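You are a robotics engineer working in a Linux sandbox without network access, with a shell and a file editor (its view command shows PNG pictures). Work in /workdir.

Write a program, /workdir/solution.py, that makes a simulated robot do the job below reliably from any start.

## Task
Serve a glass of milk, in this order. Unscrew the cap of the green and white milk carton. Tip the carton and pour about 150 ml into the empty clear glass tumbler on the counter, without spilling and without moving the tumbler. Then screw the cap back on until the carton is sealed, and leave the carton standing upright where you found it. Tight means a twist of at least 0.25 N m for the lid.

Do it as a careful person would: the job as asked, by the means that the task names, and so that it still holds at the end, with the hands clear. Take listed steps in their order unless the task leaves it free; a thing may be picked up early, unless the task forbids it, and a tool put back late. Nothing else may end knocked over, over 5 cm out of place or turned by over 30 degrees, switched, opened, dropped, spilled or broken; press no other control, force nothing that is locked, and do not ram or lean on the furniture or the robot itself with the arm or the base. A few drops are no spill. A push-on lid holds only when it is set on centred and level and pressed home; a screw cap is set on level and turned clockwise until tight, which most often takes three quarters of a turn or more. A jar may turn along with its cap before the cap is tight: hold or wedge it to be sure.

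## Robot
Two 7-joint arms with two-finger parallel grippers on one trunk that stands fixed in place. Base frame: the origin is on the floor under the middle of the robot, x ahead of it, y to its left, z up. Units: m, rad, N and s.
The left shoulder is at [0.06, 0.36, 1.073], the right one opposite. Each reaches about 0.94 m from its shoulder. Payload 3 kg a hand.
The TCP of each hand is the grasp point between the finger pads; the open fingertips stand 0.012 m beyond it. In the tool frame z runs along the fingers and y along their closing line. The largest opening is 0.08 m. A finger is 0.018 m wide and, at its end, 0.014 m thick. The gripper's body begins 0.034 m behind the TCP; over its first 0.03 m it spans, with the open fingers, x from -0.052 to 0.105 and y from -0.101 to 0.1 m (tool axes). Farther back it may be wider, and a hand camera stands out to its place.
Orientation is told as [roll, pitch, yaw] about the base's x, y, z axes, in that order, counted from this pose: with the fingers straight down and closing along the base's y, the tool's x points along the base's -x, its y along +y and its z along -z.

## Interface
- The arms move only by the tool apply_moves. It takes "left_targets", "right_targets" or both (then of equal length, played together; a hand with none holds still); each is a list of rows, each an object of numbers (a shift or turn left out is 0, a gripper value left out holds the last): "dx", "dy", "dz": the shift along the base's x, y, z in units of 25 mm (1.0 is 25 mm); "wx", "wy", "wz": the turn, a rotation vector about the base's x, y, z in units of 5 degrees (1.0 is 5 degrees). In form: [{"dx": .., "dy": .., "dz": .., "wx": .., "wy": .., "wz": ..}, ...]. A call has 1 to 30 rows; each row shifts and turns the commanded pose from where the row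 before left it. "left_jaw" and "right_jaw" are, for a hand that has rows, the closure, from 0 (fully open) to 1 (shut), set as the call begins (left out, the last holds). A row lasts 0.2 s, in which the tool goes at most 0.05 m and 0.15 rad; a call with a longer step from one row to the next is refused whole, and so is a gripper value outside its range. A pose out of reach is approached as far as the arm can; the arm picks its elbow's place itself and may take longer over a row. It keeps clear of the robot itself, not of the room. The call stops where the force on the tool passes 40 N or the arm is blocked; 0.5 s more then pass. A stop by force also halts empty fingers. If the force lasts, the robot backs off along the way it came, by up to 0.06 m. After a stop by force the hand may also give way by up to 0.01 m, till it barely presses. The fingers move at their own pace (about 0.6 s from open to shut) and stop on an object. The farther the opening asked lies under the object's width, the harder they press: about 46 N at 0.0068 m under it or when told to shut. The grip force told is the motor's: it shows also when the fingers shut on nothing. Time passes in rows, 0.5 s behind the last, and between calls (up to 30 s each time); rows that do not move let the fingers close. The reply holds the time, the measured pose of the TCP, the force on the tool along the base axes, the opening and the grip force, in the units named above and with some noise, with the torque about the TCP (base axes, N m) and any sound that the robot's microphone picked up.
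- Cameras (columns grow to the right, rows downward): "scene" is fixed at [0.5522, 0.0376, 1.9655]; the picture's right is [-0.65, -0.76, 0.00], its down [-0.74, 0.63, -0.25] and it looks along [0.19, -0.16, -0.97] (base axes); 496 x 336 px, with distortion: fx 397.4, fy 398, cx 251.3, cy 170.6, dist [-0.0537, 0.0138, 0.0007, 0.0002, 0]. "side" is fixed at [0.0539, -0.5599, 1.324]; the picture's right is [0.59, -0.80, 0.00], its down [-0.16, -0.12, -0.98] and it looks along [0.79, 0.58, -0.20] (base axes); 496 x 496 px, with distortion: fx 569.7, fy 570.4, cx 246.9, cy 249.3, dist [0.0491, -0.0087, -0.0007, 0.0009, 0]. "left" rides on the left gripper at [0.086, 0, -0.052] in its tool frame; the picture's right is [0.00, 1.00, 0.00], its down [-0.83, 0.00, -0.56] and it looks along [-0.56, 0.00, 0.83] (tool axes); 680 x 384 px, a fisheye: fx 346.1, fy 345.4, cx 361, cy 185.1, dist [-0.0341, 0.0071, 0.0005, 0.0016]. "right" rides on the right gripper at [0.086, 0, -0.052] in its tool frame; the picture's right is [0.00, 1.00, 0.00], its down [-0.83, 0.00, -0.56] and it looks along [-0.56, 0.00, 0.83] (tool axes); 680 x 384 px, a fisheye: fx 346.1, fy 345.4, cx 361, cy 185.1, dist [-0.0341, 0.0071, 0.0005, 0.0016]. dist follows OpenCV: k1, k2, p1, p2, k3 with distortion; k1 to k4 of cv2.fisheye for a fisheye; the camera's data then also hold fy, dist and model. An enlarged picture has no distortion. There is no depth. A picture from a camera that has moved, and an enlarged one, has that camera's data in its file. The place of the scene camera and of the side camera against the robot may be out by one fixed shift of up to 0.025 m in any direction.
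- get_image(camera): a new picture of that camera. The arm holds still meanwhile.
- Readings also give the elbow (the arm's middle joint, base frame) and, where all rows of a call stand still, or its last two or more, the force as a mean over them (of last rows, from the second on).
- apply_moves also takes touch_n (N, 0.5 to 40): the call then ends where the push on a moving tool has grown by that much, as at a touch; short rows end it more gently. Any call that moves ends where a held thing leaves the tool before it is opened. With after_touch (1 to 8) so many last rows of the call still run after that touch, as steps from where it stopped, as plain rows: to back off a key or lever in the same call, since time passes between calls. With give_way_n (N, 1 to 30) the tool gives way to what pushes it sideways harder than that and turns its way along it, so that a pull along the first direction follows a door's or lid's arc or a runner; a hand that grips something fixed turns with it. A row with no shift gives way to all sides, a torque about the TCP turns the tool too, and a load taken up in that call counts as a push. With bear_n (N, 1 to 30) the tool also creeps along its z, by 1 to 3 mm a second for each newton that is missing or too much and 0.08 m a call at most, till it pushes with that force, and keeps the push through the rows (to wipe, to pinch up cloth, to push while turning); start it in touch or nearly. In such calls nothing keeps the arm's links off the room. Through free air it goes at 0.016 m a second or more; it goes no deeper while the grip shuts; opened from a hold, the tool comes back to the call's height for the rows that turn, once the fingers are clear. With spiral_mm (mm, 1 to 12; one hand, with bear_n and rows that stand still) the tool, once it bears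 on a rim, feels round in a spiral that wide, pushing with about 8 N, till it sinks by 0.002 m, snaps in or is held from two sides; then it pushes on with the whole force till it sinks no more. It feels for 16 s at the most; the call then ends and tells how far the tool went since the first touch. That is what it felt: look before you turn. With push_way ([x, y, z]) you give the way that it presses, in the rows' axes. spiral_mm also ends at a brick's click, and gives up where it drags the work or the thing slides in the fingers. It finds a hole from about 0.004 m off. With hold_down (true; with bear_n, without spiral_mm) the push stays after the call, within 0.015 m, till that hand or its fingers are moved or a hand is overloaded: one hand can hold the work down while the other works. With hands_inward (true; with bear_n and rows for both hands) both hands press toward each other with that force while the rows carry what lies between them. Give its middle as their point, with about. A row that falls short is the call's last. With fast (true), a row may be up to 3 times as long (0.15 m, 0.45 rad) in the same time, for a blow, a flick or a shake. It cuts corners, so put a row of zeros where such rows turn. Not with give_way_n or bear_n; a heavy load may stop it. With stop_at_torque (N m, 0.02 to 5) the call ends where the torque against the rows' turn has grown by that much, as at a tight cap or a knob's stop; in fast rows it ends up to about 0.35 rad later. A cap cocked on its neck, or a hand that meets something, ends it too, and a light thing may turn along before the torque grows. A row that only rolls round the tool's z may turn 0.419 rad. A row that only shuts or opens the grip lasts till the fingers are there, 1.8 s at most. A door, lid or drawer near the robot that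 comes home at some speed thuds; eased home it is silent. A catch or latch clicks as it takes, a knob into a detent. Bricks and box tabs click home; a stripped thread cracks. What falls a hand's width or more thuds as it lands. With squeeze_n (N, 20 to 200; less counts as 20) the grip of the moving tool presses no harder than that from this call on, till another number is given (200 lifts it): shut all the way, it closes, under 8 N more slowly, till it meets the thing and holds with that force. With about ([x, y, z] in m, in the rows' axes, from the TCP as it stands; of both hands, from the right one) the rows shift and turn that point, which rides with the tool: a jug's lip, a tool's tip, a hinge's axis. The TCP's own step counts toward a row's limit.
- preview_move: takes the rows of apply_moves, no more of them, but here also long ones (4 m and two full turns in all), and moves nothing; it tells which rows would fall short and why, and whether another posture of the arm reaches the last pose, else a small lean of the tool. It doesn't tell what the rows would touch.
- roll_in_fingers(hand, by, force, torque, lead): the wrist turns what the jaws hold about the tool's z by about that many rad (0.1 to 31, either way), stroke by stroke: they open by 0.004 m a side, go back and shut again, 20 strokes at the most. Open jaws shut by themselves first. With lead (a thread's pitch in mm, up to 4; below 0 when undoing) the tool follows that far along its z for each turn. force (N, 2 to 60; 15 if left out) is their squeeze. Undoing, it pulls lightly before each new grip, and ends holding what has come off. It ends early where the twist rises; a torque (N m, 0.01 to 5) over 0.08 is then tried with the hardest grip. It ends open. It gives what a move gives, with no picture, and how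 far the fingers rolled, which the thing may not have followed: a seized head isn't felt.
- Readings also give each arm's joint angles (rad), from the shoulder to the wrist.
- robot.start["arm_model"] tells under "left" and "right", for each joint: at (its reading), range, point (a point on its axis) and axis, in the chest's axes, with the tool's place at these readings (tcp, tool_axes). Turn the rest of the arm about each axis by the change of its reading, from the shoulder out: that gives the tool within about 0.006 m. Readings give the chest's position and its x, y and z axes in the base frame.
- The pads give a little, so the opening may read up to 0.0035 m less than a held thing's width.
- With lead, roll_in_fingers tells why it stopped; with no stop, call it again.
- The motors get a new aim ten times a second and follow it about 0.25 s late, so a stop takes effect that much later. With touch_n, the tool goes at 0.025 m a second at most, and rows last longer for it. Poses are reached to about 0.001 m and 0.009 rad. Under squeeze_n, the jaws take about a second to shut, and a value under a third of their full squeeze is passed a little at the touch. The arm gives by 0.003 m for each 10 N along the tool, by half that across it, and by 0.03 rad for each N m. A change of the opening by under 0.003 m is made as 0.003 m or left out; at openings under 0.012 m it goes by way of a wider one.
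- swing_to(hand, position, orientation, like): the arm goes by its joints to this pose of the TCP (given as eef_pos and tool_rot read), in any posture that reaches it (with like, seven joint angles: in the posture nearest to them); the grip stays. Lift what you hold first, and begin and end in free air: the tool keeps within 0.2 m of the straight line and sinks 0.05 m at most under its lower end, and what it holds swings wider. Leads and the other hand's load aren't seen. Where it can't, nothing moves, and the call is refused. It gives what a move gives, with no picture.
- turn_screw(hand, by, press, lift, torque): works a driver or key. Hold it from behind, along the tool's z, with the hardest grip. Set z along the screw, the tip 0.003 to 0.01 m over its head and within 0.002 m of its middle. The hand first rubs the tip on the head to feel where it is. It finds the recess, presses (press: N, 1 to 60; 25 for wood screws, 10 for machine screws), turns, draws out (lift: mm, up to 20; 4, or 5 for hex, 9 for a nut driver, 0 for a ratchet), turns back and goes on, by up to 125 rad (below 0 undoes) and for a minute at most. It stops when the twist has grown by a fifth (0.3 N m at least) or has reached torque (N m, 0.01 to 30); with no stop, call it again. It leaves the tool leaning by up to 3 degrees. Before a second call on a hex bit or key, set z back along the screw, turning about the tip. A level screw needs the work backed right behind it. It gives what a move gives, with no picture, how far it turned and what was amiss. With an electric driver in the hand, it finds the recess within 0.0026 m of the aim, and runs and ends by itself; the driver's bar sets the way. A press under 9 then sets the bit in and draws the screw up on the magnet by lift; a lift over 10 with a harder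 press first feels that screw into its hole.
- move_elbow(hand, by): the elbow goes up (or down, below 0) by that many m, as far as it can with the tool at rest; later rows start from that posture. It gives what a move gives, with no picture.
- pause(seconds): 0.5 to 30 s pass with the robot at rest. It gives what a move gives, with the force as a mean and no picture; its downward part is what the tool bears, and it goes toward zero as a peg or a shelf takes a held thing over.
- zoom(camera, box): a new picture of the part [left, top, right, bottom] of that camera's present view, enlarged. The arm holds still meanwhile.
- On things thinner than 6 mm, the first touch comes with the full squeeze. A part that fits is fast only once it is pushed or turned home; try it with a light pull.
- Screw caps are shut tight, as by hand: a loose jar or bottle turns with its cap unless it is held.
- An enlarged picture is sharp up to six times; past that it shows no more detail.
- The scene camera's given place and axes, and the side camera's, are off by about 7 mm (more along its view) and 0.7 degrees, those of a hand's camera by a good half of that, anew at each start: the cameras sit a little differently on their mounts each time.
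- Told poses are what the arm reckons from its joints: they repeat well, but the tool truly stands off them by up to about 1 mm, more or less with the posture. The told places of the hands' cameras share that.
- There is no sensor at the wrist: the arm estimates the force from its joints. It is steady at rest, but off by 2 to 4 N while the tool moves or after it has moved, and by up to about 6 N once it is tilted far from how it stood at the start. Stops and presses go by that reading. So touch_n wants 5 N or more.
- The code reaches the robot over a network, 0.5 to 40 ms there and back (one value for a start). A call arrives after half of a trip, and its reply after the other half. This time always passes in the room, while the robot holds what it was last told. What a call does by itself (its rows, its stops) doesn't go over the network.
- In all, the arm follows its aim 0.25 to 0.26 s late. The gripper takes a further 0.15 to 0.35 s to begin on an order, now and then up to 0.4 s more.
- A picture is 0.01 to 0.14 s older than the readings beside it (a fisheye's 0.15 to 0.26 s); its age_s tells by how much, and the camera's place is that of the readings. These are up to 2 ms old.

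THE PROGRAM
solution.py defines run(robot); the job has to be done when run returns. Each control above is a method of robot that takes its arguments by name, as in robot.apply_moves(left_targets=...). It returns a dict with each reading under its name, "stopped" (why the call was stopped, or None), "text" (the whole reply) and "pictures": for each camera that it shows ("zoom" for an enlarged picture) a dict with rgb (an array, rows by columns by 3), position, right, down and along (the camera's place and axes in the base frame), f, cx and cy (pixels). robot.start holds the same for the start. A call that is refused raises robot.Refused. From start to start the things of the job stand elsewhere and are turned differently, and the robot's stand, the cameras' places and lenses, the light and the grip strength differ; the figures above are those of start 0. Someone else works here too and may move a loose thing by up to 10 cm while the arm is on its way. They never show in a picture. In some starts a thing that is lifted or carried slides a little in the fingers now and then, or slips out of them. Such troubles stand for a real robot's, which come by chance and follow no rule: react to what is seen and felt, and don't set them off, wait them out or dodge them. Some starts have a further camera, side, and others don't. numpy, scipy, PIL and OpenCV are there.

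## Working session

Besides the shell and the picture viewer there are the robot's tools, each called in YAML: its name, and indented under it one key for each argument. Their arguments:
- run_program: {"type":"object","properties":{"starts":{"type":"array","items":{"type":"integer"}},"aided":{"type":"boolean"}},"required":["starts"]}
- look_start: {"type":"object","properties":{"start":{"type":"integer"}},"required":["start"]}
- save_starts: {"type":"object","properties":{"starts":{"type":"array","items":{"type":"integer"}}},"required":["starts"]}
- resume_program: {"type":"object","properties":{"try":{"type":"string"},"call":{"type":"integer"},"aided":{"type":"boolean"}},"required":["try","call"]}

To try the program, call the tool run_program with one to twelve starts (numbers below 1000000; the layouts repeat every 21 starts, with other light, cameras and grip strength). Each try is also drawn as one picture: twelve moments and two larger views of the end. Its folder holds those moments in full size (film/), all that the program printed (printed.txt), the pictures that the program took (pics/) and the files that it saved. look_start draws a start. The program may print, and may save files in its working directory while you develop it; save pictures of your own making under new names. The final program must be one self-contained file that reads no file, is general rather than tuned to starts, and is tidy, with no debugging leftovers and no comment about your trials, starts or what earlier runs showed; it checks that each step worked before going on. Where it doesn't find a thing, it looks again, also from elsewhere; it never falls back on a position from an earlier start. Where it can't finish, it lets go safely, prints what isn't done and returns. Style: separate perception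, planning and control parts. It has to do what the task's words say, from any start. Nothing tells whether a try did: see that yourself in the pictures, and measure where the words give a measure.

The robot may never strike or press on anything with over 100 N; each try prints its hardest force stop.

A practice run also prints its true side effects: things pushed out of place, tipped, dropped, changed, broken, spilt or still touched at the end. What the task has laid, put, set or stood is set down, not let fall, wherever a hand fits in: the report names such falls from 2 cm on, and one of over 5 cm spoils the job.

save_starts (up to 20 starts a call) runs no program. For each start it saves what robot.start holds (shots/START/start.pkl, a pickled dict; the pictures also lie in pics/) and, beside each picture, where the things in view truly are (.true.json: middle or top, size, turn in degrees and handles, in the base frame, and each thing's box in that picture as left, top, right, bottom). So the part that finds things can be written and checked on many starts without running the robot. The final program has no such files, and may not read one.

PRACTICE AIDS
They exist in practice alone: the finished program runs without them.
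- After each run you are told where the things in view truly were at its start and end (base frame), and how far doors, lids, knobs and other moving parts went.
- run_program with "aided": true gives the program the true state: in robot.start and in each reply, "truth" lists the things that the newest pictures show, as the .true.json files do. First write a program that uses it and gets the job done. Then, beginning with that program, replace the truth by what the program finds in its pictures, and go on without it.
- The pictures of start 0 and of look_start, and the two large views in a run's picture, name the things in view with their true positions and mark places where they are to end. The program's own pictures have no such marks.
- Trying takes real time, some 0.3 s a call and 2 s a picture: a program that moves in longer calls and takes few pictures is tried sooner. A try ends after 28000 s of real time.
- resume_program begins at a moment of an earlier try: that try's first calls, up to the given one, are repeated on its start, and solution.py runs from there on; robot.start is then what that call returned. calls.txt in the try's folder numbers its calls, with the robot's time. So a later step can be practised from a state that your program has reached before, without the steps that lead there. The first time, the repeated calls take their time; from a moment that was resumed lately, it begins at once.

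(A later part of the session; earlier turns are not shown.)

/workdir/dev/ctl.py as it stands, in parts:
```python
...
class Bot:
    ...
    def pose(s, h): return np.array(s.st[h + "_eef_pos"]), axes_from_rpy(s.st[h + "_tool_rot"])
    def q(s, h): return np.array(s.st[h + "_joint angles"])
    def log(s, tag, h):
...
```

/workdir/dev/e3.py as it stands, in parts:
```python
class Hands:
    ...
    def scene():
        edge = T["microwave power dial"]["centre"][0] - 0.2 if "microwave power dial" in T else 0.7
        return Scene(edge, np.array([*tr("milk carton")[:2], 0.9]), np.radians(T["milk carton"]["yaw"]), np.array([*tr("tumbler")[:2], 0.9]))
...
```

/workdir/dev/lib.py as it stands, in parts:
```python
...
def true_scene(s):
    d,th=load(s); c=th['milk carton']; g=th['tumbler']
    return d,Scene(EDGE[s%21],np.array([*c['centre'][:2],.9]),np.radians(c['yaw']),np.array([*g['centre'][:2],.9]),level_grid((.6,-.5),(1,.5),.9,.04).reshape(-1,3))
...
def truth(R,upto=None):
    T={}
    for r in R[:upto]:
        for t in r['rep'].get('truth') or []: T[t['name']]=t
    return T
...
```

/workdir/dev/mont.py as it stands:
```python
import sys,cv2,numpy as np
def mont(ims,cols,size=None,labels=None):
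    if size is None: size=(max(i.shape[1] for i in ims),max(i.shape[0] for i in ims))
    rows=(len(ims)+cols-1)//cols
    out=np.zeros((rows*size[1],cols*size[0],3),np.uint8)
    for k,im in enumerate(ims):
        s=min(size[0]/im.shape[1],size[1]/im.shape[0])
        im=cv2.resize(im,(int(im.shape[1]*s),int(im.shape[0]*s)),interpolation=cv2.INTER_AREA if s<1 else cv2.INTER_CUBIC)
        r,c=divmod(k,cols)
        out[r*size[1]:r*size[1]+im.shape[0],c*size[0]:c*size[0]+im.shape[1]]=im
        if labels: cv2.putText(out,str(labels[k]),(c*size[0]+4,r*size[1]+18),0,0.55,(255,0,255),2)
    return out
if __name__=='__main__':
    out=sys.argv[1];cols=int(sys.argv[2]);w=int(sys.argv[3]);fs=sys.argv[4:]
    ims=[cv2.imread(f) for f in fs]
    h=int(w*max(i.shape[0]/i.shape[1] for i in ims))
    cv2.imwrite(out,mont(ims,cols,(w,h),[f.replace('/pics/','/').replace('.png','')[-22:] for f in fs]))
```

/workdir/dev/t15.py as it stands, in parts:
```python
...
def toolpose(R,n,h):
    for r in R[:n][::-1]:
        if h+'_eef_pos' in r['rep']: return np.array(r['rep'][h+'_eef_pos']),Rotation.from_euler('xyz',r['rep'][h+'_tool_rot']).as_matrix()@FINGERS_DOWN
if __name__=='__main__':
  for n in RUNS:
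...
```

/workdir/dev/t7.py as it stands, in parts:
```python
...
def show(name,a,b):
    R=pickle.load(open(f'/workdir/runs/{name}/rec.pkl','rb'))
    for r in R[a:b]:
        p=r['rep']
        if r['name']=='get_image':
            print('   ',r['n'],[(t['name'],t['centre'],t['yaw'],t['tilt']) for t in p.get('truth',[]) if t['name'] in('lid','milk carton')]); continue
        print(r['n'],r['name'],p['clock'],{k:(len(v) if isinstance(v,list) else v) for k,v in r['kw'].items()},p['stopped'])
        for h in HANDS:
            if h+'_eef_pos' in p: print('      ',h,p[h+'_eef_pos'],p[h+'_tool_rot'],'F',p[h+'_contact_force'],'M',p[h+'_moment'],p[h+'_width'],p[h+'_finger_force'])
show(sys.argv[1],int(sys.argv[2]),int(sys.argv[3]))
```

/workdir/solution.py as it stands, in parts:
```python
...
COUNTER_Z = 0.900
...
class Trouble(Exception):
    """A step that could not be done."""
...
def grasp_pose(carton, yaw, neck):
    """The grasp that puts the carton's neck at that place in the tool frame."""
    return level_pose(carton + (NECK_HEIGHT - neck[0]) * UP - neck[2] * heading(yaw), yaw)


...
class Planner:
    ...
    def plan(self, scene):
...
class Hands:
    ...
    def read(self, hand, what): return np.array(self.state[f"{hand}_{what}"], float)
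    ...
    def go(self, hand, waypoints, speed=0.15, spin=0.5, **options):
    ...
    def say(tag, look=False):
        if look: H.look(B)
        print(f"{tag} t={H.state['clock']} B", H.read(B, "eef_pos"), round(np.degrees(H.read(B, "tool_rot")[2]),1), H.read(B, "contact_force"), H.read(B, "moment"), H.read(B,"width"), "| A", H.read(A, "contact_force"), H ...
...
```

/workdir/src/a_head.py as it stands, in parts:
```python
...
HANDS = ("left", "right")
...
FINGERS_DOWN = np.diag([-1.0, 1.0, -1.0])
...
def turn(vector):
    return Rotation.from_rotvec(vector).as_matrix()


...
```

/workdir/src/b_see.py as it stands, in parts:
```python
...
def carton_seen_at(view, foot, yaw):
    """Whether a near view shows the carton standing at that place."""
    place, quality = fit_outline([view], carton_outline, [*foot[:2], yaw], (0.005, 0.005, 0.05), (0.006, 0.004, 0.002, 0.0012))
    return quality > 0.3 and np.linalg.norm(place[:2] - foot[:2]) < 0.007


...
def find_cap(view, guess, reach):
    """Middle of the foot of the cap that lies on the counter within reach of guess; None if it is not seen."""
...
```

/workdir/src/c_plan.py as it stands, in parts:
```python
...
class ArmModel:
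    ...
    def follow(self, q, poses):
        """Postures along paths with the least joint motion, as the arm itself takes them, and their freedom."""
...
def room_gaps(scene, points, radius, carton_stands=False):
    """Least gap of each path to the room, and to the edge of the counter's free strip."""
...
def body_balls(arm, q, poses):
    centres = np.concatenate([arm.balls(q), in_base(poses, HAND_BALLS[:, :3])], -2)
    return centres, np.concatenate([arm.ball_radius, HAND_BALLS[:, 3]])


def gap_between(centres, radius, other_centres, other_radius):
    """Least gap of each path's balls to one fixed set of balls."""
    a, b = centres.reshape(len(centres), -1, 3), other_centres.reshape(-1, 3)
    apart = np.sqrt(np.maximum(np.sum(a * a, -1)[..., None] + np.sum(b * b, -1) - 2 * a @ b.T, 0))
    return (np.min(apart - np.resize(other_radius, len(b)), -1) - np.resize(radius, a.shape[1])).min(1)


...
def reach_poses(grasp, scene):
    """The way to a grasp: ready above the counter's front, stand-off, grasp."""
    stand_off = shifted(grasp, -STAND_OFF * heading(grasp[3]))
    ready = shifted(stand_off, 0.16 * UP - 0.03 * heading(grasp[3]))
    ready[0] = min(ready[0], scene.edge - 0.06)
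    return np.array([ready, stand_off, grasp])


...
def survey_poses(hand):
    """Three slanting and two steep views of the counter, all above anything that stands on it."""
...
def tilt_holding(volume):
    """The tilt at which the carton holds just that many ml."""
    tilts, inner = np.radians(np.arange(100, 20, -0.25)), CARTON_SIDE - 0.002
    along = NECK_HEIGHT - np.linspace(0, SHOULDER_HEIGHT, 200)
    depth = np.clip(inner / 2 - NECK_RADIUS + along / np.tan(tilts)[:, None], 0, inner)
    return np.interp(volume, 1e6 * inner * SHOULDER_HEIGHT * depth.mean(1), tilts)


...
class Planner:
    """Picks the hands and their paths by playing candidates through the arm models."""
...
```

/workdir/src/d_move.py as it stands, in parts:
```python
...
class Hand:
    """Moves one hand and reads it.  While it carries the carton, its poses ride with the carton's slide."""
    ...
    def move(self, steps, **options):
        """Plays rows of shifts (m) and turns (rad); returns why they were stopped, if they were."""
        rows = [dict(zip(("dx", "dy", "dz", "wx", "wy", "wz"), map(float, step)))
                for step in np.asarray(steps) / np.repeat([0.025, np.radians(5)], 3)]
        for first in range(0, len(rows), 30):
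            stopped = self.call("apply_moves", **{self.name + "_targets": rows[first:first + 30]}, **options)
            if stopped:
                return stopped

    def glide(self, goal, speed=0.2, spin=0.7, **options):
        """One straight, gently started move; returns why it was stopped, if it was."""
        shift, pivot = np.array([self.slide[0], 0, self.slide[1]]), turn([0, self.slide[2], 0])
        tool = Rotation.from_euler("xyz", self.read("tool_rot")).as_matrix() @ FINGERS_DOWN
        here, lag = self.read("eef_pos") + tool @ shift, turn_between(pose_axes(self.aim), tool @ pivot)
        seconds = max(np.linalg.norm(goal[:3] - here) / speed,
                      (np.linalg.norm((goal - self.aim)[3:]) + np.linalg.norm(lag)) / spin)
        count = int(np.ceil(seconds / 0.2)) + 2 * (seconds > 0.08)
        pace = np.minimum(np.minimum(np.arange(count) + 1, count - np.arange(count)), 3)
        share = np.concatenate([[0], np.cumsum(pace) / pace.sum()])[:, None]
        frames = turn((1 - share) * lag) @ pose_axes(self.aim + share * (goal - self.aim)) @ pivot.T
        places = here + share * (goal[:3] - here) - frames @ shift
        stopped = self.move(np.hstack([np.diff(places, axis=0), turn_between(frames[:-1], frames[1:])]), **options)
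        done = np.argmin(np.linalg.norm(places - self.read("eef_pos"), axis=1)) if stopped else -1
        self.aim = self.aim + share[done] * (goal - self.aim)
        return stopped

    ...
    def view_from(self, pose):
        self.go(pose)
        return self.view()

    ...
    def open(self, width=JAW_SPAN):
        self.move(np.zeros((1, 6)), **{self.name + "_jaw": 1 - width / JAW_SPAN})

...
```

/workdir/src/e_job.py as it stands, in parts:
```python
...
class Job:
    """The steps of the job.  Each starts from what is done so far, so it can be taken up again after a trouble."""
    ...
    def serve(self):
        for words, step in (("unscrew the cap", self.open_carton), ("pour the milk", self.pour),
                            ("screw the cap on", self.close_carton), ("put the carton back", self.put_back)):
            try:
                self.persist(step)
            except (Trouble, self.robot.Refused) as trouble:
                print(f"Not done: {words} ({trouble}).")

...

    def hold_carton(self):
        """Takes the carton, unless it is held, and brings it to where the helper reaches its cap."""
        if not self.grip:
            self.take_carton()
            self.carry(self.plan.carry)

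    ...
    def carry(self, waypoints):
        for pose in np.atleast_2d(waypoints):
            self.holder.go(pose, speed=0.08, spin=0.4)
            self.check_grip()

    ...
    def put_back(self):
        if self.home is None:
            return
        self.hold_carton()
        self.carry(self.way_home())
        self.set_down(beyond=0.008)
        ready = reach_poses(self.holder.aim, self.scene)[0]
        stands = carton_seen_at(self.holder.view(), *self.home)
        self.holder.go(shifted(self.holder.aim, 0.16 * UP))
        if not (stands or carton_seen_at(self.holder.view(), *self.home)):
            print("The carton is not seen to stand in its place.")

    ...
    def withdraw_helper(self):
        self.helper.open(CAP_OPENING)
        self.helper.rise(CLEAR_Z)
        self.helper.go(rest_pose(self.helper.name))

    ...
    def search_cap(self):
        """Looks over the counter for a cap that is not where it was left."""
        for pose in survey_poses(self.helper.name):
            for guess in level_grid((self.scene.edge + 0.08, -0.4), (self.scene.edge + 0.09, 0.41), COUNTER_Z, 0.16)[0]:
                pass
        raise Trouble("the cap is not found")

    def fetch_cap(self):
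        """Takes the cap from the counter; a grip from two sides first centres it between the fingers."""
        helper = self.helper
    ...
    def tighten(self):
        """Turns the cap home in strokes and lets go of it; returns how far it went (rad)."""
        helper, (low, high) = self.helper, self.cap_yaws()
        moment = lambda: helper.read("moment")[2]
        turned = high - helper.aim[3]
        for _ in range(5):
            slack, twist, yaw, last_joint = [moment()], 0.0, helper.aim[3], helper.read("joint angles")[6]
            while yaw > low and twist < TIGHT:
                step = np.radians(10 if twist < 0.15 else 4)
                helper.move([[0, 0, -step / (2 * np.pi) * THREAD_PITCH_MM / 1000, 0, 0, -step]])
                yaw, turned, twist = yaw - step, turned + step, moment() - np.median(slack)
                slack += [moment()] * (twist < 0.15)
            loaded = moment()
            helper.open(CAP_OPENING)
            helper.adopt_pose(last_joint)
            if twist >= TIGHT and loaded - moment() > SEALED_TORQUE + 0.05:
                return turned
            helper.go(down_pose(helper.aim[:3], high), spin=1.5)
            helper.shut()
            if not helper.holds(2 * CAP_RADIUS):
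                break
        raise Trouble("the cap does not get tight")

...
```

View /workdir/v/a.png

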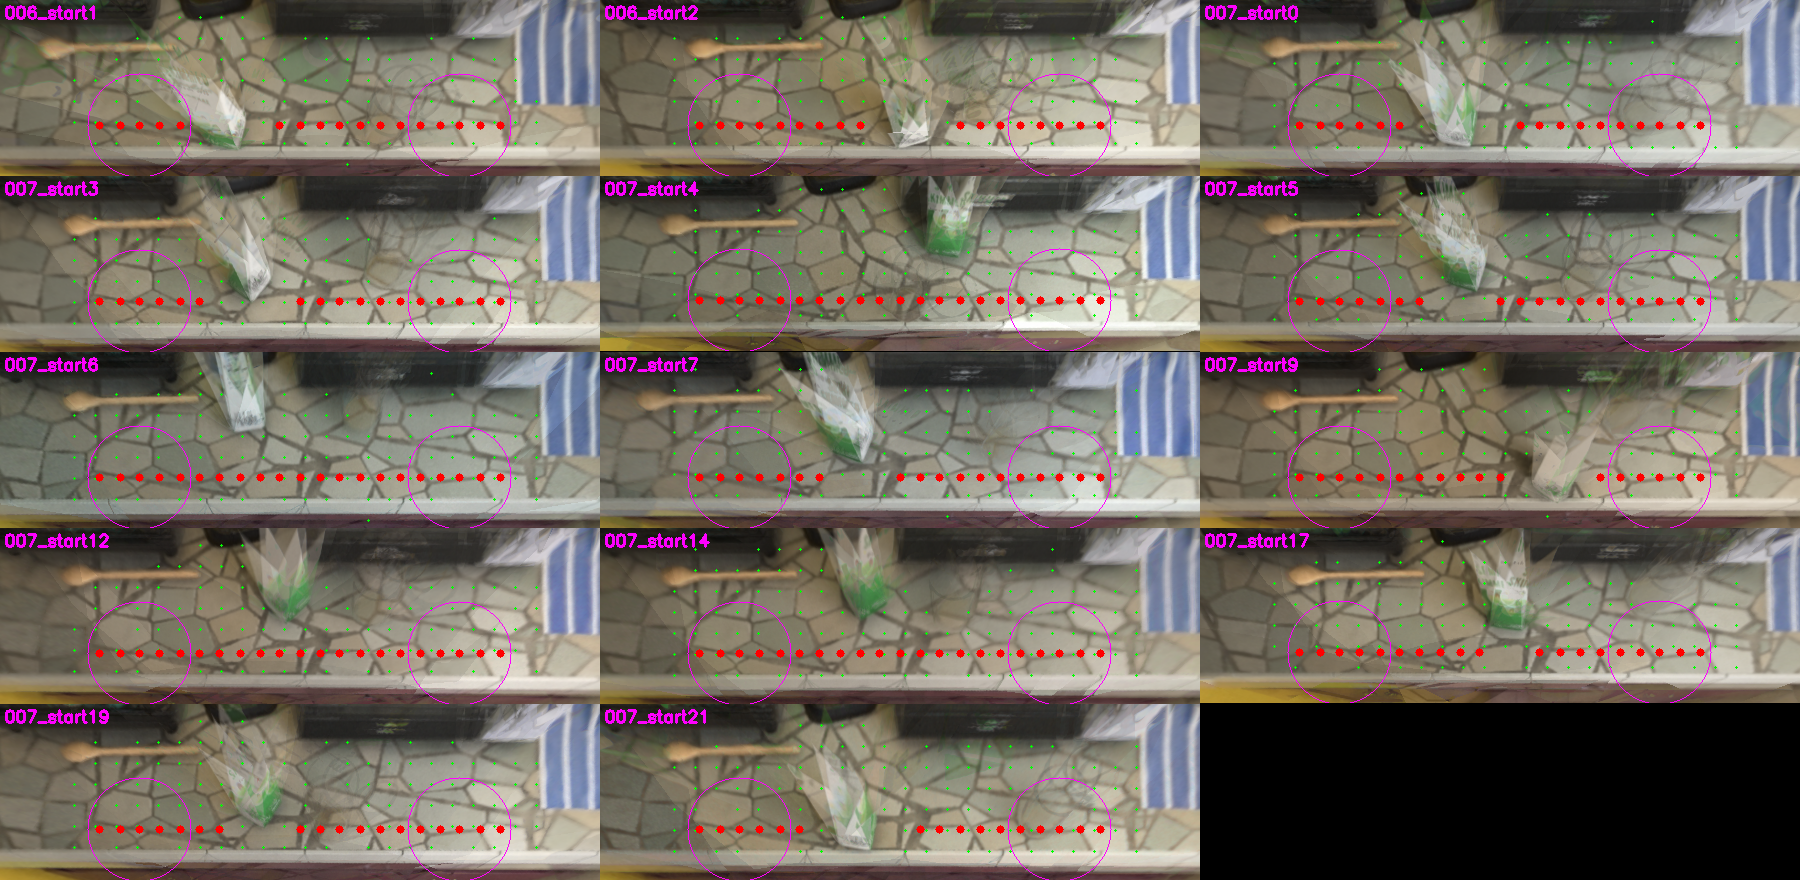

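```bash
cd /workdir && python - <<'E'
p='src/e_job.py'; s=open(p).read()
old=s[s.index("        for pose in survey_poses(self.helper.name):\n            for guess"):s.index('        raise Trouble("the cap is not found")')]
s=s.replace(old,'''        for pose in survey_poses(self.helper.name):
            view = self.helper.view_from(pose)
            place = find_cap(view, np.array([self.scene.edge + 0.1, view.position[1], COUNTER_Z]), 0.25)
            if place is not None and place[0] > self.scene.edge:
                self.withdraw_helper()
                return place
''')
old=s[s.index("        ready = reach_poses(self.holder.aim, self.scene)[0]\n"):s.index("        if not (stands or")]
s=s.replace(old,'''        stands = carton_seen_at(self.holder.view(), *self.home)
        self.holder.go(reach_poses(grasp_pose(*self.home, self.plan.neck), self.scene)[0])
''')
open(p,'w').write(s)
E
cat > dev/log.py <<'E'


# ---- development only
import pickle, sys, functools
np.set_printoptions(precision=4, suppress=True, linewidth=220)
_out = open("log.txt", "w"); _print = print; _stack = []; _S = [None]; _J = [None]
def print(*a):
    _print(*a, file=_out, flush=True)
    if not str(a[0]).startswith((" ", "#")): _print(*a)
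def _log(*a): print(" " * len(_stack) + f" [{_S[0].n} {_S[0].clock:.1f}]", *a)
class Spy:
    def __init__(s, robot): s._r = robot; s.start = robot.start; s.Refused = robot.Refused; s.n = 0; s.rec = []; s.truth = {}; s.clock = 0; s.said = None; s._note("start", {}, robot.start)
    def _note(s, name, kw, rep):
        t0 = time.process_time()
        for t in rep.get("truth") or []: s.truth[t["name"]] = t
        s.clock = rep.get("clock", s.clock)
        s.rec.append(dict(n=s.n, name=name, tag="/".join(_stack), kw=kw, rep={k: v for k, v in rep.items() if k != "pictures"}, pics=dict(rep.get("pictures") or {})))
    def __getattr__(s, name):
        def call(**kw):
            s.n += 1
            try: rep = getattr(s._r, name)(**kw)
            except s.Refused as e: _log("REFUSED", name, e); raise
            s._note(name, kw, rep)
            if rep.get("stopped"): _log(name, "STOP:", rep['stopped'][:110])
            for l in rep["text"].split("\n"):
                if not l.startswith(("left", "right", "chest", "clock", "stopped")) and name not in ("get_image", "zoom") and l != s.said:
                    _log(name, "text:", l[:160])
                    if l.startswith("stops so far"): s.said = l
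            return rep
        return call
def _t(name):
    t = _S[0].truth.get(name)
    return np.array(t["centre"]) if t else np.full(3, np.nan)
def _tt(name):
    t = _S[0].truth.get(name)
    return f"{name} {t['centre']} y{t['yaw']} t{t['tilt']}" if t else ""
def _mm(v): return np.round(np.asarray(v) * 1000, 1)
def _hook(owner, name, say=None, nest=False):
    f = owner[name] if isinstance(owner, dict) else getattr(owner, name)
    @functools.wraps(f)
    def g(*a, **k):
        if nest: _log(">", name); _stack.append(name)
        t0 = time.process_time()
        try: r = f(*a, **k)
        except Exception as e:
            if nest: _log("!", name, repr(e)[:150])
            raise
        finally:
            if nest: _stack.pop()
        if say:
            try: _log(name, say(r, *a, **k), f"({time.process_time() - t0:.1f}s)" if time.process_time() - t0 > 0.25 else "")
            except Exception as e: _log(name, "say failed", repr(e))
        return r
    owner.__setitem__(name, g) if isinstance(owner, dict) else setattr(owner, name, g)
_g = globals()
for _n in "survey take_carton reach_carton carry recover set_down put_back open_carton park_cap search_cap fetch_cap close_carton pour visit_glass fill_glass tip".split(): _hook(Job, _n, nest=True)
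_hook(Job, "sight_neck", lambda r, j: f"{r} carton-true err {_mm(r - _t('milk carton') - [0, 0, .117])} {_tt('lid')} {_tt('milk carton')}", True)
_hook(Job, "start_thread", lambda r, j, neck, feel: f"{r} {_tt('lid')}", True)
_hook(Job, "tighten", lambda r, j: f"{np.degrees(r):.0f} deg", True)
_hook(_g, "calibrate", lambda r, p: f"{len(r[2])} spots {_mm(r[0]['left'])} {_mm(r[0]['right'])}")
_hook(_g, "find_carton", lambda r, v: f"{r[0]} q={r[1]:.2f} err {_mm(r[0][:2] - _t('milk carton')[:2])} {_tt('milk carton')}")
_hook(_g, "find_glass", lambda r, *a, **k: f"{r[0]} m={r[1]:.2f} err {_mm((r[0] - _t('tumbler'))[:2])}")
_hook(_g, "find_edge", lambda r, *a: f"{r:.3f}")
_hook(_g, "carton_unmoved", lambda r, *a: f"{r} {_tt('milk carton') if not r else ''}")
_hook(_g, "carton_seen_at", lambda r, *a: f"{r} {_tt('milk carton')}")
_hook(_g, "find_rim", lambda r, v, g: f"{_mm(r[0] - g)} q={r[1]:.2f}")
_hook(_g, "find_spout", lambda r, v, g, c: f"{_mm(r[0] - g)} q={r[1]:.2f}")
_hook(_g, "find_cap", lambda r, v, g, c: f"{r} off {None if r is None else _mm((r - g)[:2])} {_tt('lid')}")
_hook(GripWatch, "update", lambda r, w, p: f"q={r:.2f} {_mm(w.slide[:2])} {np.degrees(w.slide[2]):.1f} {_tt('milk carton')}")
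_hook(LevelGauge, "read", lambda r, w, p, most: f"{r[0]:.0f} ml q={r[1]:.2f} tilt {np.degrees(abs(_J[0].holder.aim[5] - np.pi)):.1f} age {p.get('age_s')} Fz {_J[0].holder.read('contact_force')[2]}")
_hook(Planner, "plan", lambda r, *a, **k: r and f"{r.holder} cost {r.cost:.2f} neck {r.neck[0]:.3f} yaw {np.degrees(r.reach[0, 3]):.0f} work {r.carry[-1, :4]} cap_yaw {r.cap_yaw:.2f}")
_hook(Hand, "lower", lambda r, h, goal, beyond=0: f"{h.name} ends {_mm(h.read('eef_pos') - goal[:3])} F {h.read('contact_force')}")
_hook(Hand, "shut", lambda r, h: f"{h.name} {h.read('width')} {h.read('finger_force')}")
_move = Hand.move
def _moved(h, steps, **k):
    r = _move(h, steps, **k)
    if _stack and _stack[-1] in ("start_thread", "tighten"):
        j = _J[0]; _log("   z", h.read("eef_pos"), round(np.degrees(h.read("tool_rot")[2])), h.read("contact_force"), "Mz", h.read("moment")[2], "| A", j.holder.read("contact_force")[2], j.holder.read("moment")[2], k)
    return r
Hand.move = _moved
_glide = Hand.glide
def _glided(h, goal, **k):
    r = _glide(h, goal, **k)
    e = h.read("eef_pos") - goal[:3]
    if not r and not h.slide.any() and np.linalg.norm(e) > 0.004: _log("MISS", h.name, _mm(e), goal, h.read("joint angles"))
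    return r
Hand.glide = _glided
def run(robot):
    spy = _S[0] = Spy(robot)
    try:
        _J[0] = Job(spy); _J[0].serve()
    except Exception:
        import traceback; print(traceback.format_exc())
    finally:
        for r in spy.rec: r["pics"] = {c: dict(p, rgb=cv2.imencode(".png", np.ascontiguousarray(p["rgb"]))[1]) for c, p in r["pics"].items()}
        pickle.dump(spy.rec, open("rec.pkl", "wb")); _log("end")
E
cat > dev/build.sh <<'E'
#!/bin/bash
cd /workdir; python - "$@" <<'P'
import glob,sys
parts=[open(f).read().strip('\n') for f in sorted(glob.glob('src/*.py'))]
s='\n\n\n'.join(parts)+'\n'
for f in sys.argv[1:]: s+=open(f).read()
open('solution.py','w').write(s)
P
python -m pyflakes solution.py 2>/dev/null || python -c "import ast;ast.parse(open('solution.py').read())"; wc solution.py
E
chmod +x dev/build.sh; dev/build.sh dev/log.py; cd /tmp && python -c "
import sys; sys.path.insert(0,'/workdir'); import solution"
```

```text
 1586  9420 79552 solution.py
```

run_program:
  starts: [2,5,9,12]
  aided: true

```text
start 2: the program ran to its end; ended at 34 s after 30 calls; force stops 0; side effects: none; picture: runs/011_start2/film.png
truly, at the start (base frame, m): milk carton middle [0.743, -0.019, 1.016], turned 15.0 degrees; tumbler middle [0.779, -0.161, 0.946], turned -161.0 degrees; lid middle [0.743, -0.019, 1.131], turned 15.0 degrees
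truly, at the end (base frame, m): milk carton middle [0.743, -0.019, 1.016], turned 15.0 degrees; tumbler middle [0.779, -0.161, 0.946], turned -161.0 degrees; lid middle [0.743, -0.019, 1.131], turned 15.0 degrees
Not done: unscrew the cap (row 3 steps farther than a row can; nothing moved).
Not done: pour the milk (the carton is shut).

start 5: the program ran to its end; ended at 34 s after 30 calls; force stops 0; side effects: none; picture: runs/011_start5/film.png
truly, at the start (base frame, m): milk carton middle [0.809, 0.068, 1.016], turned -107.0 degrees; tumbler middle [0.779, -0.157, 0.946], turned 60.0 degrees; lid middle [0.809, 0.068, 1.131], turned -107.0 degrees
truly, at the end (base frame, m): milk carton middle [0.809, 0.068, 1.016], turned -107.0 degrees; tumbler middle [0.779, -0.157, 0.946], turned 60.0 degrees; lid middle [0.809, 0.068, 1.131], turned -107.0 degrees
Not done: unscrew the cap (row 3 steps farther than a row can; nothing moved).
Not done: pour the milk (the carton is shut).

start 9: the program ran to its end; ended at 33 s after 30 calls; force stops 0; side effects: none; picture: runs/011_start9/film.png
truly, at the start (base frame, m): milk carton middle [0.743, -0.109, 1.016], turned -36.0 degrees; tumbler middle [0.873, -0.241, 0.946], turned 46.0 degrees; lid middle [0.743, -0.109, 1.131], turned -36.0 degrees; microwave power dial middle [0.9, -0.404, 1.094], turned to 180.0 degrees (shut 0.0, open 180.0)
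truly, at the end (base frame, m): milk carton middle [0.743, -0.109, 1.016], turned -36.0 degrees; tumbler middle [0.873, -0.241, 0.946], turned 46.0 degrees; lid middle [0.743, -0.109, 1.131], turned -36.0 degrees
truly, parts that move: microwave power dial turns from 0 (shut) to 180 (open) degrees: 180 at the start, 180 to 180 on the way, 180 at the end
Not done: unscrew the cap (row 3 steps farther than a row can; nothing moved).
Not done: pour the milk (the carton is shut).

start 12: the program ran to its end; ended at 34 s after 30 calls; force stops 0; side effects: none; picture: runs/011_start12/film.png
truly, at the start (base frame, m): milk carton middle [0.855, 0.026, 1.016], turned -46.0 degrees; tumbler middle [0.833, -0.139, 0.946], turned -20.0 degrees; lid middle [0.855, 0.026, 1.131], turned -46.0 degrees; microwave power dial middle [0.9, -0.404, 1.094], turned to 180.0 degrees (shut 0.0, open 180.0); microwave door middle [0.928, -0.174, 1.041], turned to 0.0 degrees (shut 0.0, open 100.0); microwave timer dial middle [0.9, -0.404, 0.997], turned to 0.0 degrees (shut 0.0, open 300.0)
truly, at the end (base frame, m): milk carton middle [0.855, 0.026, 1.016], turned -46.0 degrees; tumbler middle [0.833, -0.139, 0.946], turned -20.0 degrees; lid middle [0.855, 0.026, 1.131], turned -46.0 degrees
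truly, parts that move: microwave power dial turns from 0 (shut) to 180 (open) degrees: 180 at the start, 180 to 180 on the way, 180 at the end; microwave door turns from 0 (shut) to 100 (open) degrees: 0 at the start, 0 to 0 on the way, 0 at the end; microwave timer dial turns from 0 (shut) to 300 (open) degrees: 0 at the start, 0 to 0 on the way, 0 at the end
Not done: unscrew the cap (row 3 steps farther than a row can; nothing moved).
Not done: pour the milk (the carton is shut).
```

```bash
cd /workdir && python - <<'E'
p='src/d_move.py'; s=open(p).read()
s=s.replace('''        seconds = max(np.linalg.norm(goal[:3] - here) / speed,
                      (np.linalg.norm((goal - self.aim)[3:]) + np.linalg.norm(lag)) / spin)
''','''        yaw, pitch, roll = np.abs(goal - self.aim)[3:]
        seconds = max(np.linalg.norm(goal[:3] - here) / speed, (np.hypot(yaw + roll, pitch) + np.linalg.norm(lag)) / spin, 0.01)
''')
open(p,'w').write(s)
p='src/e_job.py'; s=open(p).read()
s=s.replace("high), spin=1.5)","high))")
open(p,'w').write(s)
E
cat > dev/mock.py <<'E'
"""Kinematic stand-in for the robot: checks row limits, reach and clearances along whatever the job executes."""
import sys
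from lib import *
exec(compile(open('/workdir/src/e_job.py').read(),'e_job','exec'))
import lib
class Refused(Exception): pass
class Mock:
    Refused=Refused
    def __init__(s,start,events=()):
        s.start,s.sc=true_scene(start); s.P=Planner(s.start); s.events=list(events); s.t=0; s.n=0
        s.q={h:s.P.arms[h].home.copy() for h in HANDS}; s.p={h:np.array(s.start[h+'_eef_pos']) for h in HANDS}; s.R={h:FINGERS_DOWN.copy() for h in HANDS}
        s.w={h:.08 for h in HANDS}; s.cap=None; s.capin=None; s.holder=None; s.milk=0; s.fill=700; s.thread=280.; s.worst={}; s.job=None; s.Mz=0; s.seat=None
    def where(s):
        f=sys._getframe(); o=[]
        while f:
            if f.f_code.co_filename=='e_job' and f.f_code.co_name not in('serve','persist','run','<listcomp>','<lambda>'): o.append(f.f_code.co_name)
            f=f.f_back
        return '/'.join(o[::-1])
    def fire(s,kind):
        w=s.where()
        for e in s.events:
            if e[0]==kind and e[1] in w:
                if e[2]>0: e[2]-=1; return False
                s.events.remove(e); print('   event',kind,'in',w); return True
    def reply(s,stopped=None):
        r=dict(clock=s.t,stopped=stopped,text='')
        for h in HANDS:
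            with warnings.catch_warnings():
                warnings.simplefilter('ignore'); rot=Rotation.from_matrix(s.R[h]@FINGERS_DOWN).as_euler('xyz')
            r.update({h+'_eef_pos':s.p[h].tolist(),h+'_tool_rot':rot.tolist(),h+'_width':s.w[h],h+'_joint angles':s.q[h].tolist(),h+'_moment':[0,0,s.Mz],
                      h+'_contact_force':[0,0,8. if h==s.holder and s.seat is not None and s.capin and s.thread>30 and s.p[s.capin][2]>s.seat+.004 else 0.]})
        return r
    def pose(s,h):
        a=Rotation.from_matrix(s.R[h]@FINGERS_DOWN)
        with warnings.catch_warnings():
            warnings.simplefilter('ignore'); e=a.as_euler('ZYZ')*[1,-1,-1]
        return np.r_[s.p[h],e]
    def check(s,h):
        arm=s.P.arms[h]; path,free=arm.follow(s.q[h],s.pose(h)[None,None]); s.q[h]=path[0,-1]
        c,r=body_balls(arm,path,s.pose(h)[None,None]); keep=np.ones(len(r),bool)
        w=s.where()
        if 'cap' in w.split('/')[-1] : keep[-6:]=False
        gap=room_gaps(s.sc,c[:,:,keep],r[keep])[0][0]; o=HANDS[h=='left']
        apart=gap_between(c[:,:,:-6],r[:-6],*[x[...,:-6,:] if x.ndim>1 else x[:-6] for x in body_balls(s.P.arms[o],s.q[o],s.pose(o))])[0]
        for k,v in (('free',free[0]),('gap',gap),('apart',apart)):
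            if v<s.worst.get(k,(9,))[0]: s.worst[k]=(round(float(v),3),h,w)
    def apply_moves(s,**k):
        h='left' if 'left_targets' in k else 'right'; rows=k[h+'_targets']; s.n+=1; assert 1<=len(rows)<=30
        rows=np.array([[r[x] for x in('dx','dy','dz','wx','wy','wz')] for r in rows])*np.repeat([.025,np.radians(5)],3)
        for r in rows:
            pure=not r[:3].any() and np.linalg.norm(np.cross(r[3:],s.R[h][:,2]))<1e-3
            if np.linalg.norm(r[:3])>.05 or np.linalg.norm(r[3:])>(.419 if pure else .15): raise AssertionError(f'row too long {r} in {s.where()}')
        if h+'_jaw' in k:
            w=(1-k[h+'_jaw'])*.08; s.w[h]=w
            if w>0:
                if s.holder==h: s.holder=None
                if s.capin==h:
                    s.capin=None; s.Mz=0
                    if s.p[h][2]<.93: s.cap=np.r_[s.p[h][:2],.9]
            elif abs(s.R[h][2,2])<.5: s.holder=h; s.w[h]=.0665
            elif s.cap is None or np.linalg.norm(s.cap[:2]-s.p[h][:2])<.01: s.capin=h; s.cap=None; s.w[h]=.026
        if 'bear_n' in k and s.capin==h and s.thread<=0: s.seat=None if s.fire('miss') else s.p[h][2]
        for r in rows:
            s.p[h]=s.p[h]+r[:3]; s.R[h]=turn(r[3:])@s.R[h]; s.t+=.2; s.check(h)
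            if s.capin==h and s.seat is not None: s.thread-=np.degrees(r[5]); s.Mz=max(0,(s.thread-270)*.026)
            if s.holder:
                tilt=np.arccos(np.clip(s.R[s.holder][2,0],-1,1)); vols=np.arange(20,931,5.); held=np.interp(tilt,tilt_holding(vols)[::-1],vols[::-1])
                s.milk+=max(s.fill-s.milk-held,0)*.2/3
        s.t+=.5
        if s.capin==h and s.thread<=0 and s.fire('drop'):
            s.capin=None; s.w[h]=0; s.cap=np.array([s.sc.edge+.08,s.p[h][1],.9]); return s.reply('the held thing left the tool')
        return s.reply()
    def swing_to(s,hand,position,orientation,like):
        s.p[hand]=np.array(position); s.R[hand]=Rotation.from_euler('xyz',orientation).as_matrix()@FINGERS_DOWN; s.q[hand]=np.array(like); s.t+=3; s.check(hand); return s.reply()
    def roll_in_fingers(s,hand,**k):
        s.thread=0; s.seat=None; s.capin=hand; s.w[hand]=.026; s.t+=30
        for _ in range(10): s.R[hand]=turn([0,0,.1])@s.R[hand]; s.check(hand)
        return s.reply('it has come off its thread')
    def pause(s,seconds): s.t+=seconds; return s.reply()
    def get_image(s,camera): return dict(pictures={camera:camera})
def play(start,events=()):
    M=Mock(start,[list(e) for e in events]); g=globals()
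    class V:
        def __init__(s,p,m=None): s.position=M.p.get(p)
    class W:
        def __init__(s,*a): s.slide=np.zeros(3)
        def update(s,p):
            if M.fire('slide'): s.slide=np.array([-.004,.001,.1])
            return 0.2 if M.fire('slip') else .9
    class G:
        def __init__(s,*a): pass
        def read(s,p,most): return max(M.milk,13),.6 if M.milk>10 else .1
    def unmoved(*a):
        if M.fire('move'): M.sc.carton=M.sc.carton+[0,.05,0]; return False
        return True
    def glass(*a,**k):
        if M.fire('glass'): M.sc.glass=M.sc.glass+[0,-.05,0]
        return M.sc.glass.copy(),2.
    def cap(v,guess,reach):
        if M.fire('capmove'): M.cap=M.cap+[.03,.05,0]
        return M.cap if M.cap is not None and np.abs(M.cap-guess).max()<reach else None
    new=dict(View=V,GripWatch=W,LevelGauge=G,calibrate=lambda p:({h:0 for h in HANDS},[],M.sc.bare),find_carton=lambda v:([*M.sc.carton[:2],M.sc.carton_yaw],.6),find_glass=glass,
        find_edge=lambda *a:M.sc.edge,carton_unmoved=unmoved,carton_seen_at=lambda *a:True,find_spout=lambda v,gs,c:(gs,.7),find_cap=cap,find_rim=lambda v,gl:(gl,.1 if M.fire('rim') else .6))
    g.update(new); vars(lib).update(new)
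    time.sleep=lambda t:None
    run(M); print(start,events,f't={M.t:.0f} calls {M.n} milk {M.milk:.0f} thread {M.thread:.0f} held {M.holder} left {M.events}\n     ',M.worst,flush=True)
if __name__=='__main__':
    if sys.argv[1]=='ev':
        for ev in ([('move','reach',1)],[('slip','hold_carton',0)],[('slip','sight',1)],[('slip','visit',1)],[('slip','tip',0)],[('slip','close_carton/sight',0)],[('slip','put_back',1)],[('slide','sight',1),('slide','visit',1)],
                   [('drop','park',2)],[('drop','fetch',4)],[('capmove','fetch',0)],[('miss','start',0)]*2,[('glass','pour',0)],[('rim','visit',1)]): play(int(sys.argv[2]),ev)
    else:
        for s in sys.argv[1:]: play(int(s))
E
cd dev && (python mock.py 0 1 2 3 4 5 6 7 8 9 10 > /tmp/m1.txt 2>&1 & python mock.py 11 12 13 14 15 16 17 18 19 20 > /tmp/m2.txt 2>&1; wait; cat /tmp/m1.txt /tmp/m2.txt | cut -c1-260)
```

```text
Traceback (most recent call last):
  File "/workdir/dev/mock.py", line 112, in <module>
    for s in sys.argv[1:]: play(int(s))
                           ~~~~^^^^^^^^
  File "/workdir/dev/mock.py", line 106, in play
    run(M); print(start,events,f't={M.t:.0f} calls {M.n} milk {M.milk:.0f} thread {M.thread:.0f} held {M.holder} left {M.events}\n     ',M.worst,flush=True)
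    ~~~^^^
  File "e_job", line 416, in run
  File "e_job", line 29, in serve
    warnings.simplefilter('ignore'); rot=Rotation.from_matrix(s.R[h]@FINGERS_DOWN).as_euler('xyz')
    ^^^^^^^^^^^^^^^^^^
  File "e_job", line 36, in persist
    warnings.simplefilter('ignore'); e=a.as_euler('ZYZ')*[1,-1,-1]
               ^^^^^^
  File "e_job", line 322, in close_carton
  File "e_job", line 299, in tighten
  File "/workdir/src/d_move.py", line 32, in move
    stopped = self.call("apply_moves", **{self.name + "_targets": rows[first:first + 30]}, **options)
  File "/workdir/src/d_move.py", line 14, in call
    reply = getattr(self.robot, control)(**arguments)
  File "/workdir/dev/mock.py", line 52, in apply_moves
    if np.linalg.norm(r[:3])>.05 or np.linalg.norm(r[3:])>(.419 if pure else .15): raise AssertionError(f'row too long {r} in {s.where()}')
                                                                                   ^^^^^^^^^^^^^^^^^^^^^^^^^^^^^^^^^^^^^^^^^^^^^^^^^^^^^^^^
AssertionError: row too long [ 0.     0.    -0.     0.     0.    -0.175] in close_carton/tighten
Traceback (most recent call last):
  File "/workdir/dev/mock.py", line 112, in <module>
    for s in sys.argv[1:]: play(int(s))
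                           ~~~~^^^^^^^^
  File "/workdir/dev/mock.py", line 106, in play
    run(M); print(start,events,f't={M.t:.0f} calls {M.n} milk {M.milk:.0f} thread {M.thread:.0f} held {M.holder} left {M.events}\n     ',M.worst,flush=True)
    ~~~^^^
  File "e_job", line 416, in run
  File "e_job", line 29, in serve
    warnings.simplefilter('ignore'); rot=Rotation.from_matrix(s.R[h]@FINGERS_DOWN).as_euler('xyz')
    ^^^^^^^^^^^^^^^^^^
  File "e_job", line 36, in persist
    warnings.simplefilter('ignore'); e=a.as_euler('ZYZ')*[1,-1,-1]
               ^^^^^^
  File "e_job", line 322, in close_carton
  File "e_job", line 299, in tighten
  File "/workdir/src/d_move.py", line 32, in move
    stopped = self.call("apply_moves", **{self.name + "_targets": rows[first:first + 30]}, **options)
  File "/workdir/src/d_move.py", line 14, in call
    reply = getattr(self.robot, control)(**arguments)
  File "/workdir/dev/mock.py", line 52, in apply_moves
    if np.linalg.norm(r[:3])>.05 or np.linalg.norm(r[3:])>(.419 if pure else .15): raise AssertionError(f'row too long {r} in {s.where()}')
                                                                                   ^^^^^^^^^^^^^^^^^^^^^^^^^^^^^^^^^^^^^^^^^^^^^^^^^^^^^^^^
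AssertionError: row too long [ 0.     0.    -0.     0.     0.    -0.175] in close_carton/tighten
```

```bash
cd /workdir && sed -i 's/np.radians(10 if twist < 0.15 else 4)/np.radians(8 if twist < 0.15 else 4)/' src/e_job.py && cd dev && (OMP_NUM_THREADS=1 python mock.py 0 1 2 3 4 5 6 7 8 9 10 > /tmp/m1.txt 2>&1 & OMP_NUM_THREADS=1 python mock.py 11 12 13 14 15 16 17 18 19 20 > /tmp/m2.txt 2>&1; wait; cat /tmp/m1.txt /tmp/m2.txt | cut -c1-260)
```

```text
Traceback (most recent call last):
  File "/workdir/dev/mock.py", line 112, in <module>
    for s in sys.argv[1:]: play(int(s))
                           ~~~~^^^^^^^^
  File "/workdir/dev/mock.py", line 106, in play
    run(M); print(start,events,f't={M.t:.0f} calls {M.n} milk {M.milk:.0f} thread {M.thread:.0f} held {M.holder} left {M.events}\n     ',M.worst,flush=True)
    ~~~^^^
  File "e_job", line 416, in run
  File "e_job", line 29, in serve
    warnings.simplefilter('ignore'); rot=Rotation.from_matrix(s.R[h]@FINGERS_DOWN).as_euler('xyz')
    ^^^^^^^^^^^^^^^^^^
  File "e_job", line 36, in persist
    warnings.simplefilter('ignore'); e=a.as_euler('ZYZ')*[1,-1,-1]
               ^^^^^^
  File "e_job", line 322, in close_carton
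  File "e_job", line 301, in tighten
TypeError: can't multiply sequence by non-int of type 'numpy.bool'
Traceback (most recent call last):
  File "/workdir/dev/mock.py", line 112, in <module>
    for s in sys.argv[1:]: play(int(s))
                           ~~~~^^^^^^^^
  File "/workdir/dev/mock.py", line 106, in play
    run(M); print(start,events,f't={M.t:.0f} calls {M.n} milk {M.milk:.0f} thread {M.thread:.0f} held {M.holder} left {M.events}\n     ',M.worst,flush=True)
    ~~~^^^
  File "e_job", line 416, in run
  File "e_job", line 29, in serve
    warnings.simplefilter('ignore'); rot=Rotation.from_matrix(s.R[h]@FINGERS_DOWN).as_euler('xyz')
    ^^^^^^^^^^^^^^^^^^
  File "e_job", line 36, in persist
    warnings.simplefilter('ignore'); e=a.as_euler('ZYZ')*[1,-1,-1]
               ^^^^^^
  File "e_job", line 322, in close_carton
  File "e_job", line 301, in tighten
TypeError: can't multiply sequence by non-int of type 'numpy.bool'
```

```bash
cd /workdir && python - <<'E'
p='src/e_job.py'; s=open(p).read()
s=s.replace("                slack += [moment()] * (twist < 0.15)\n","                if twist < 0.15:\n                    slack.append(moment())\n")
open(p,'w').write(s)
E
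cd dev && (OMP_NUM_THREADS=1 python mock.py 0 1 2 3 4 5 6 7 8 9 10 > /tmp/m1.txt 2>&1 & OMP_NUM_THREADS=1 python mock.py 11 12 13 14 15 16 17 18 19 20 > /tmp/m2.txt 2>&1; wait; cat /tmp/m1.txt /tmp/m2.txt | cut -c1-260 | tail -50)
```

```text
0 () t=280 calls 140 milk 143 thread 288 held None left []
      {'free': (-1.0, 'left', 'open_carton/withdraw_helper'), 'gap': (0.008, 'right', 'pour/visit_glass/fill_glass/tip'), 'apart': (0.028, 'left', 'open_carton')}
1 () t=274 calls 140 milk 143 thread 288 held None left []
      {'free': (-1.0, 'left', 'open_carton/withdraw_helper'), 'gap': (0.008, 'right', 'pour/visit_glass/fill_glass/tip'), 'apart': (0.028, 'left', 'open_carton')}
2 () t=265 calls 140 milk 143 thread 288 held None left []
      {'free': (-1.0, 'right', 'open_carton/withdraw_helper'), 'gap': (0.008, 'left', 'pour/visit_glass/fill_glass/tip'), 'apart': (0.028, 'right', 'open_carton')}
3 () t=277 calls 140 milk 143 thread 288 held None left []
      {'free': (-1.0, 'right', 'open_carton/withdraw_helper'), 'gap': (0.008, 'left', 'pour/visit_glass/fill_glass/tip'), 'apart': (0.028, 'right', 'open_carton')}
4 () t=271 calls 140 milk 143 thread 288 held None left []
      {'free': (0.278, 'left', 'close_carton/withdraw_helper'), 'gap': (0.003, 'right', 'put_back/set_down'), 'apart': (0.016, 'left', 'open_carton')}
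5 () t=275 calls 140 milk 143 thread 288 held None left []
      {'free': (-1.0, 'left', 'open_carton/withdraw_helper'), 'gap': (0.008, 'right', 'pour/visit_glass/fill_glass/tip'), 'apart': (0.028, 'left', 'open_carton')}
6 () t=275 calls 140 milk 143 thread 288 held None left []
      {'free': (-1.0, 'right', 'open_carton/withdraw_helper'), 'gap': (0.008, 'left', 'pour/visit_glass/fill_glass/tip'), 'apart': (0.028, 'right', 'open_carton')}
7 () t=278 calls 140 milk 143 thread 288 held None left []
      {'free': (-1.0, 'left', 'open_carton/withdraw_helper'), 'gap': (0.008, 'right', 'pour/visit_glass/fill_glass/tip'), 'apart': (0.028, 'left', 'open_carton')}
8 () t=262 calls 140 milk 143 thread 288 held None left []
      {'free': (0.588, 'right', 'open_carton/withdraw_helper'), 'gap': (0.008, 'left', 'pour/visit_glass/fill_glass/tip'), 'apart': (0.028, 'right', 'open_carton')}
9 () t=276 calls 140 milk 143 thread 288 held None left []
      {'free': (-1.0, 'left', 'open_carton/withdraw_helper'), 'gap': (0.008, 'right', 'pour/visit_glass/fill_glass/tip'), 'apart': (0.028, 'left', 'open_carton')}
10 () t=279 calls 140 milk 143 thread 288 held None left []
      {'free': (-1.0, 'left', 'open_carton/withdraw_helper'), 'gap': (0.008, 'right', 'pour/visit_glass/fill_glass/tip'), 'apart': (0.028, 'left', 'open_carton')}
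11 () t=269 calls 140 milk 143 thread 288 held None left []
      {'free': (-1.0, 'right', 'open_carton/withdraw_helper'), 'gap': (0.008, 'left', 'pour/visit_glass/fill_glass/tip'), 'apart': (0.028, 'right', 'open_carton')}
12 () t=274 calls 140 milk 143 thread 288 held None left []
      {'free': (-1.0, 'right', 'open_carton/withdraw_helper'), 'gap': (0.005, 'left', 'pour/visit_glass/fill_glass/tip'), 'apart': (0.015, 'right', 'close_carton/start_thread')}
13 () t=264 calls 140 milk 143 thread 288 held None left []
      {'free': (0.597, 'right', 'open_carton/withdraw_helper'), 'gap': (0.008, 'left', 'pour/visit_glass/fill_glass/tip'), 'apart': (0.028, 'right', 'open_carton')}
14 () t=276 calls 140 milk 143 thread 288 held None left []
      {'free': (-1.0, 'right', 'open_carton/withdraw_helper'), 'gap': (0.008, 'left', 'pour/visit_glass/fill_glass/tip'), 'apart': (0.028, 'right', 'close_carton/start_thread')}
15 () t=265 calls 140 milk 143 thread 288 held None left []
      {'free': (0.589, 'left', 'open_carton/hold_carton/carry'), 'gap': (0.008, 'left', 'pour/visit_glass/fill_glass/tip'), 'apart': (0.028, 'right', 'open_carton')}
16 () t=264 calls 140 milk 143 thread 288 held None left []
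      {'free': (0.35, 'left', 'open_carton/hold_carton/carry'), 'gap': (0.008, 'left', 'pour/visit_glass/fill_glass/tip'), 'apart': (0.028, 'right', 'open_carton')}
17 () t=268 calls 140 milk 143 thread 288 held None left []
      {'free': (0.232, 'left', 'pour/visit_glass/fill_glass'), 'gap': (0.008, 'left', 'pour/visit_glass/fill_glass/tip'), 'apart': (0.028, 'right', 'open_carton')}
18 () t=267 calls 140 milk 143 thread 288 held None left []
      {'free': (-1.0, 'right', 'open_carton/withdraw_helper'), 'gap': (0.008, 'left', 'pour/visit_glass/fill_glass/tip'), 'apart': (0.028, 'right', 'open_carton')}
19 () t=271 calls 140 milk 143 thread 288 held None left []
      {'free': (-1.0, 'left', 'open_carton/withdraw_helper'), 'gap': (0.008, 'right', 'pour/visit_glass/fill_glass/tip'), 'apart': (0.028, 'left', 'open_carton')}
20 () t=277 calls 140 milk 143 thread 288 held None left []
      {'free': (-1.0, 'left', 'open_carton/withdraw_helper'), 'gap': (0.008, 'right', 'pour/visit_glass/fill_glass/tip'), 'apart': (0.028, 'left', 'open_carton')}
```

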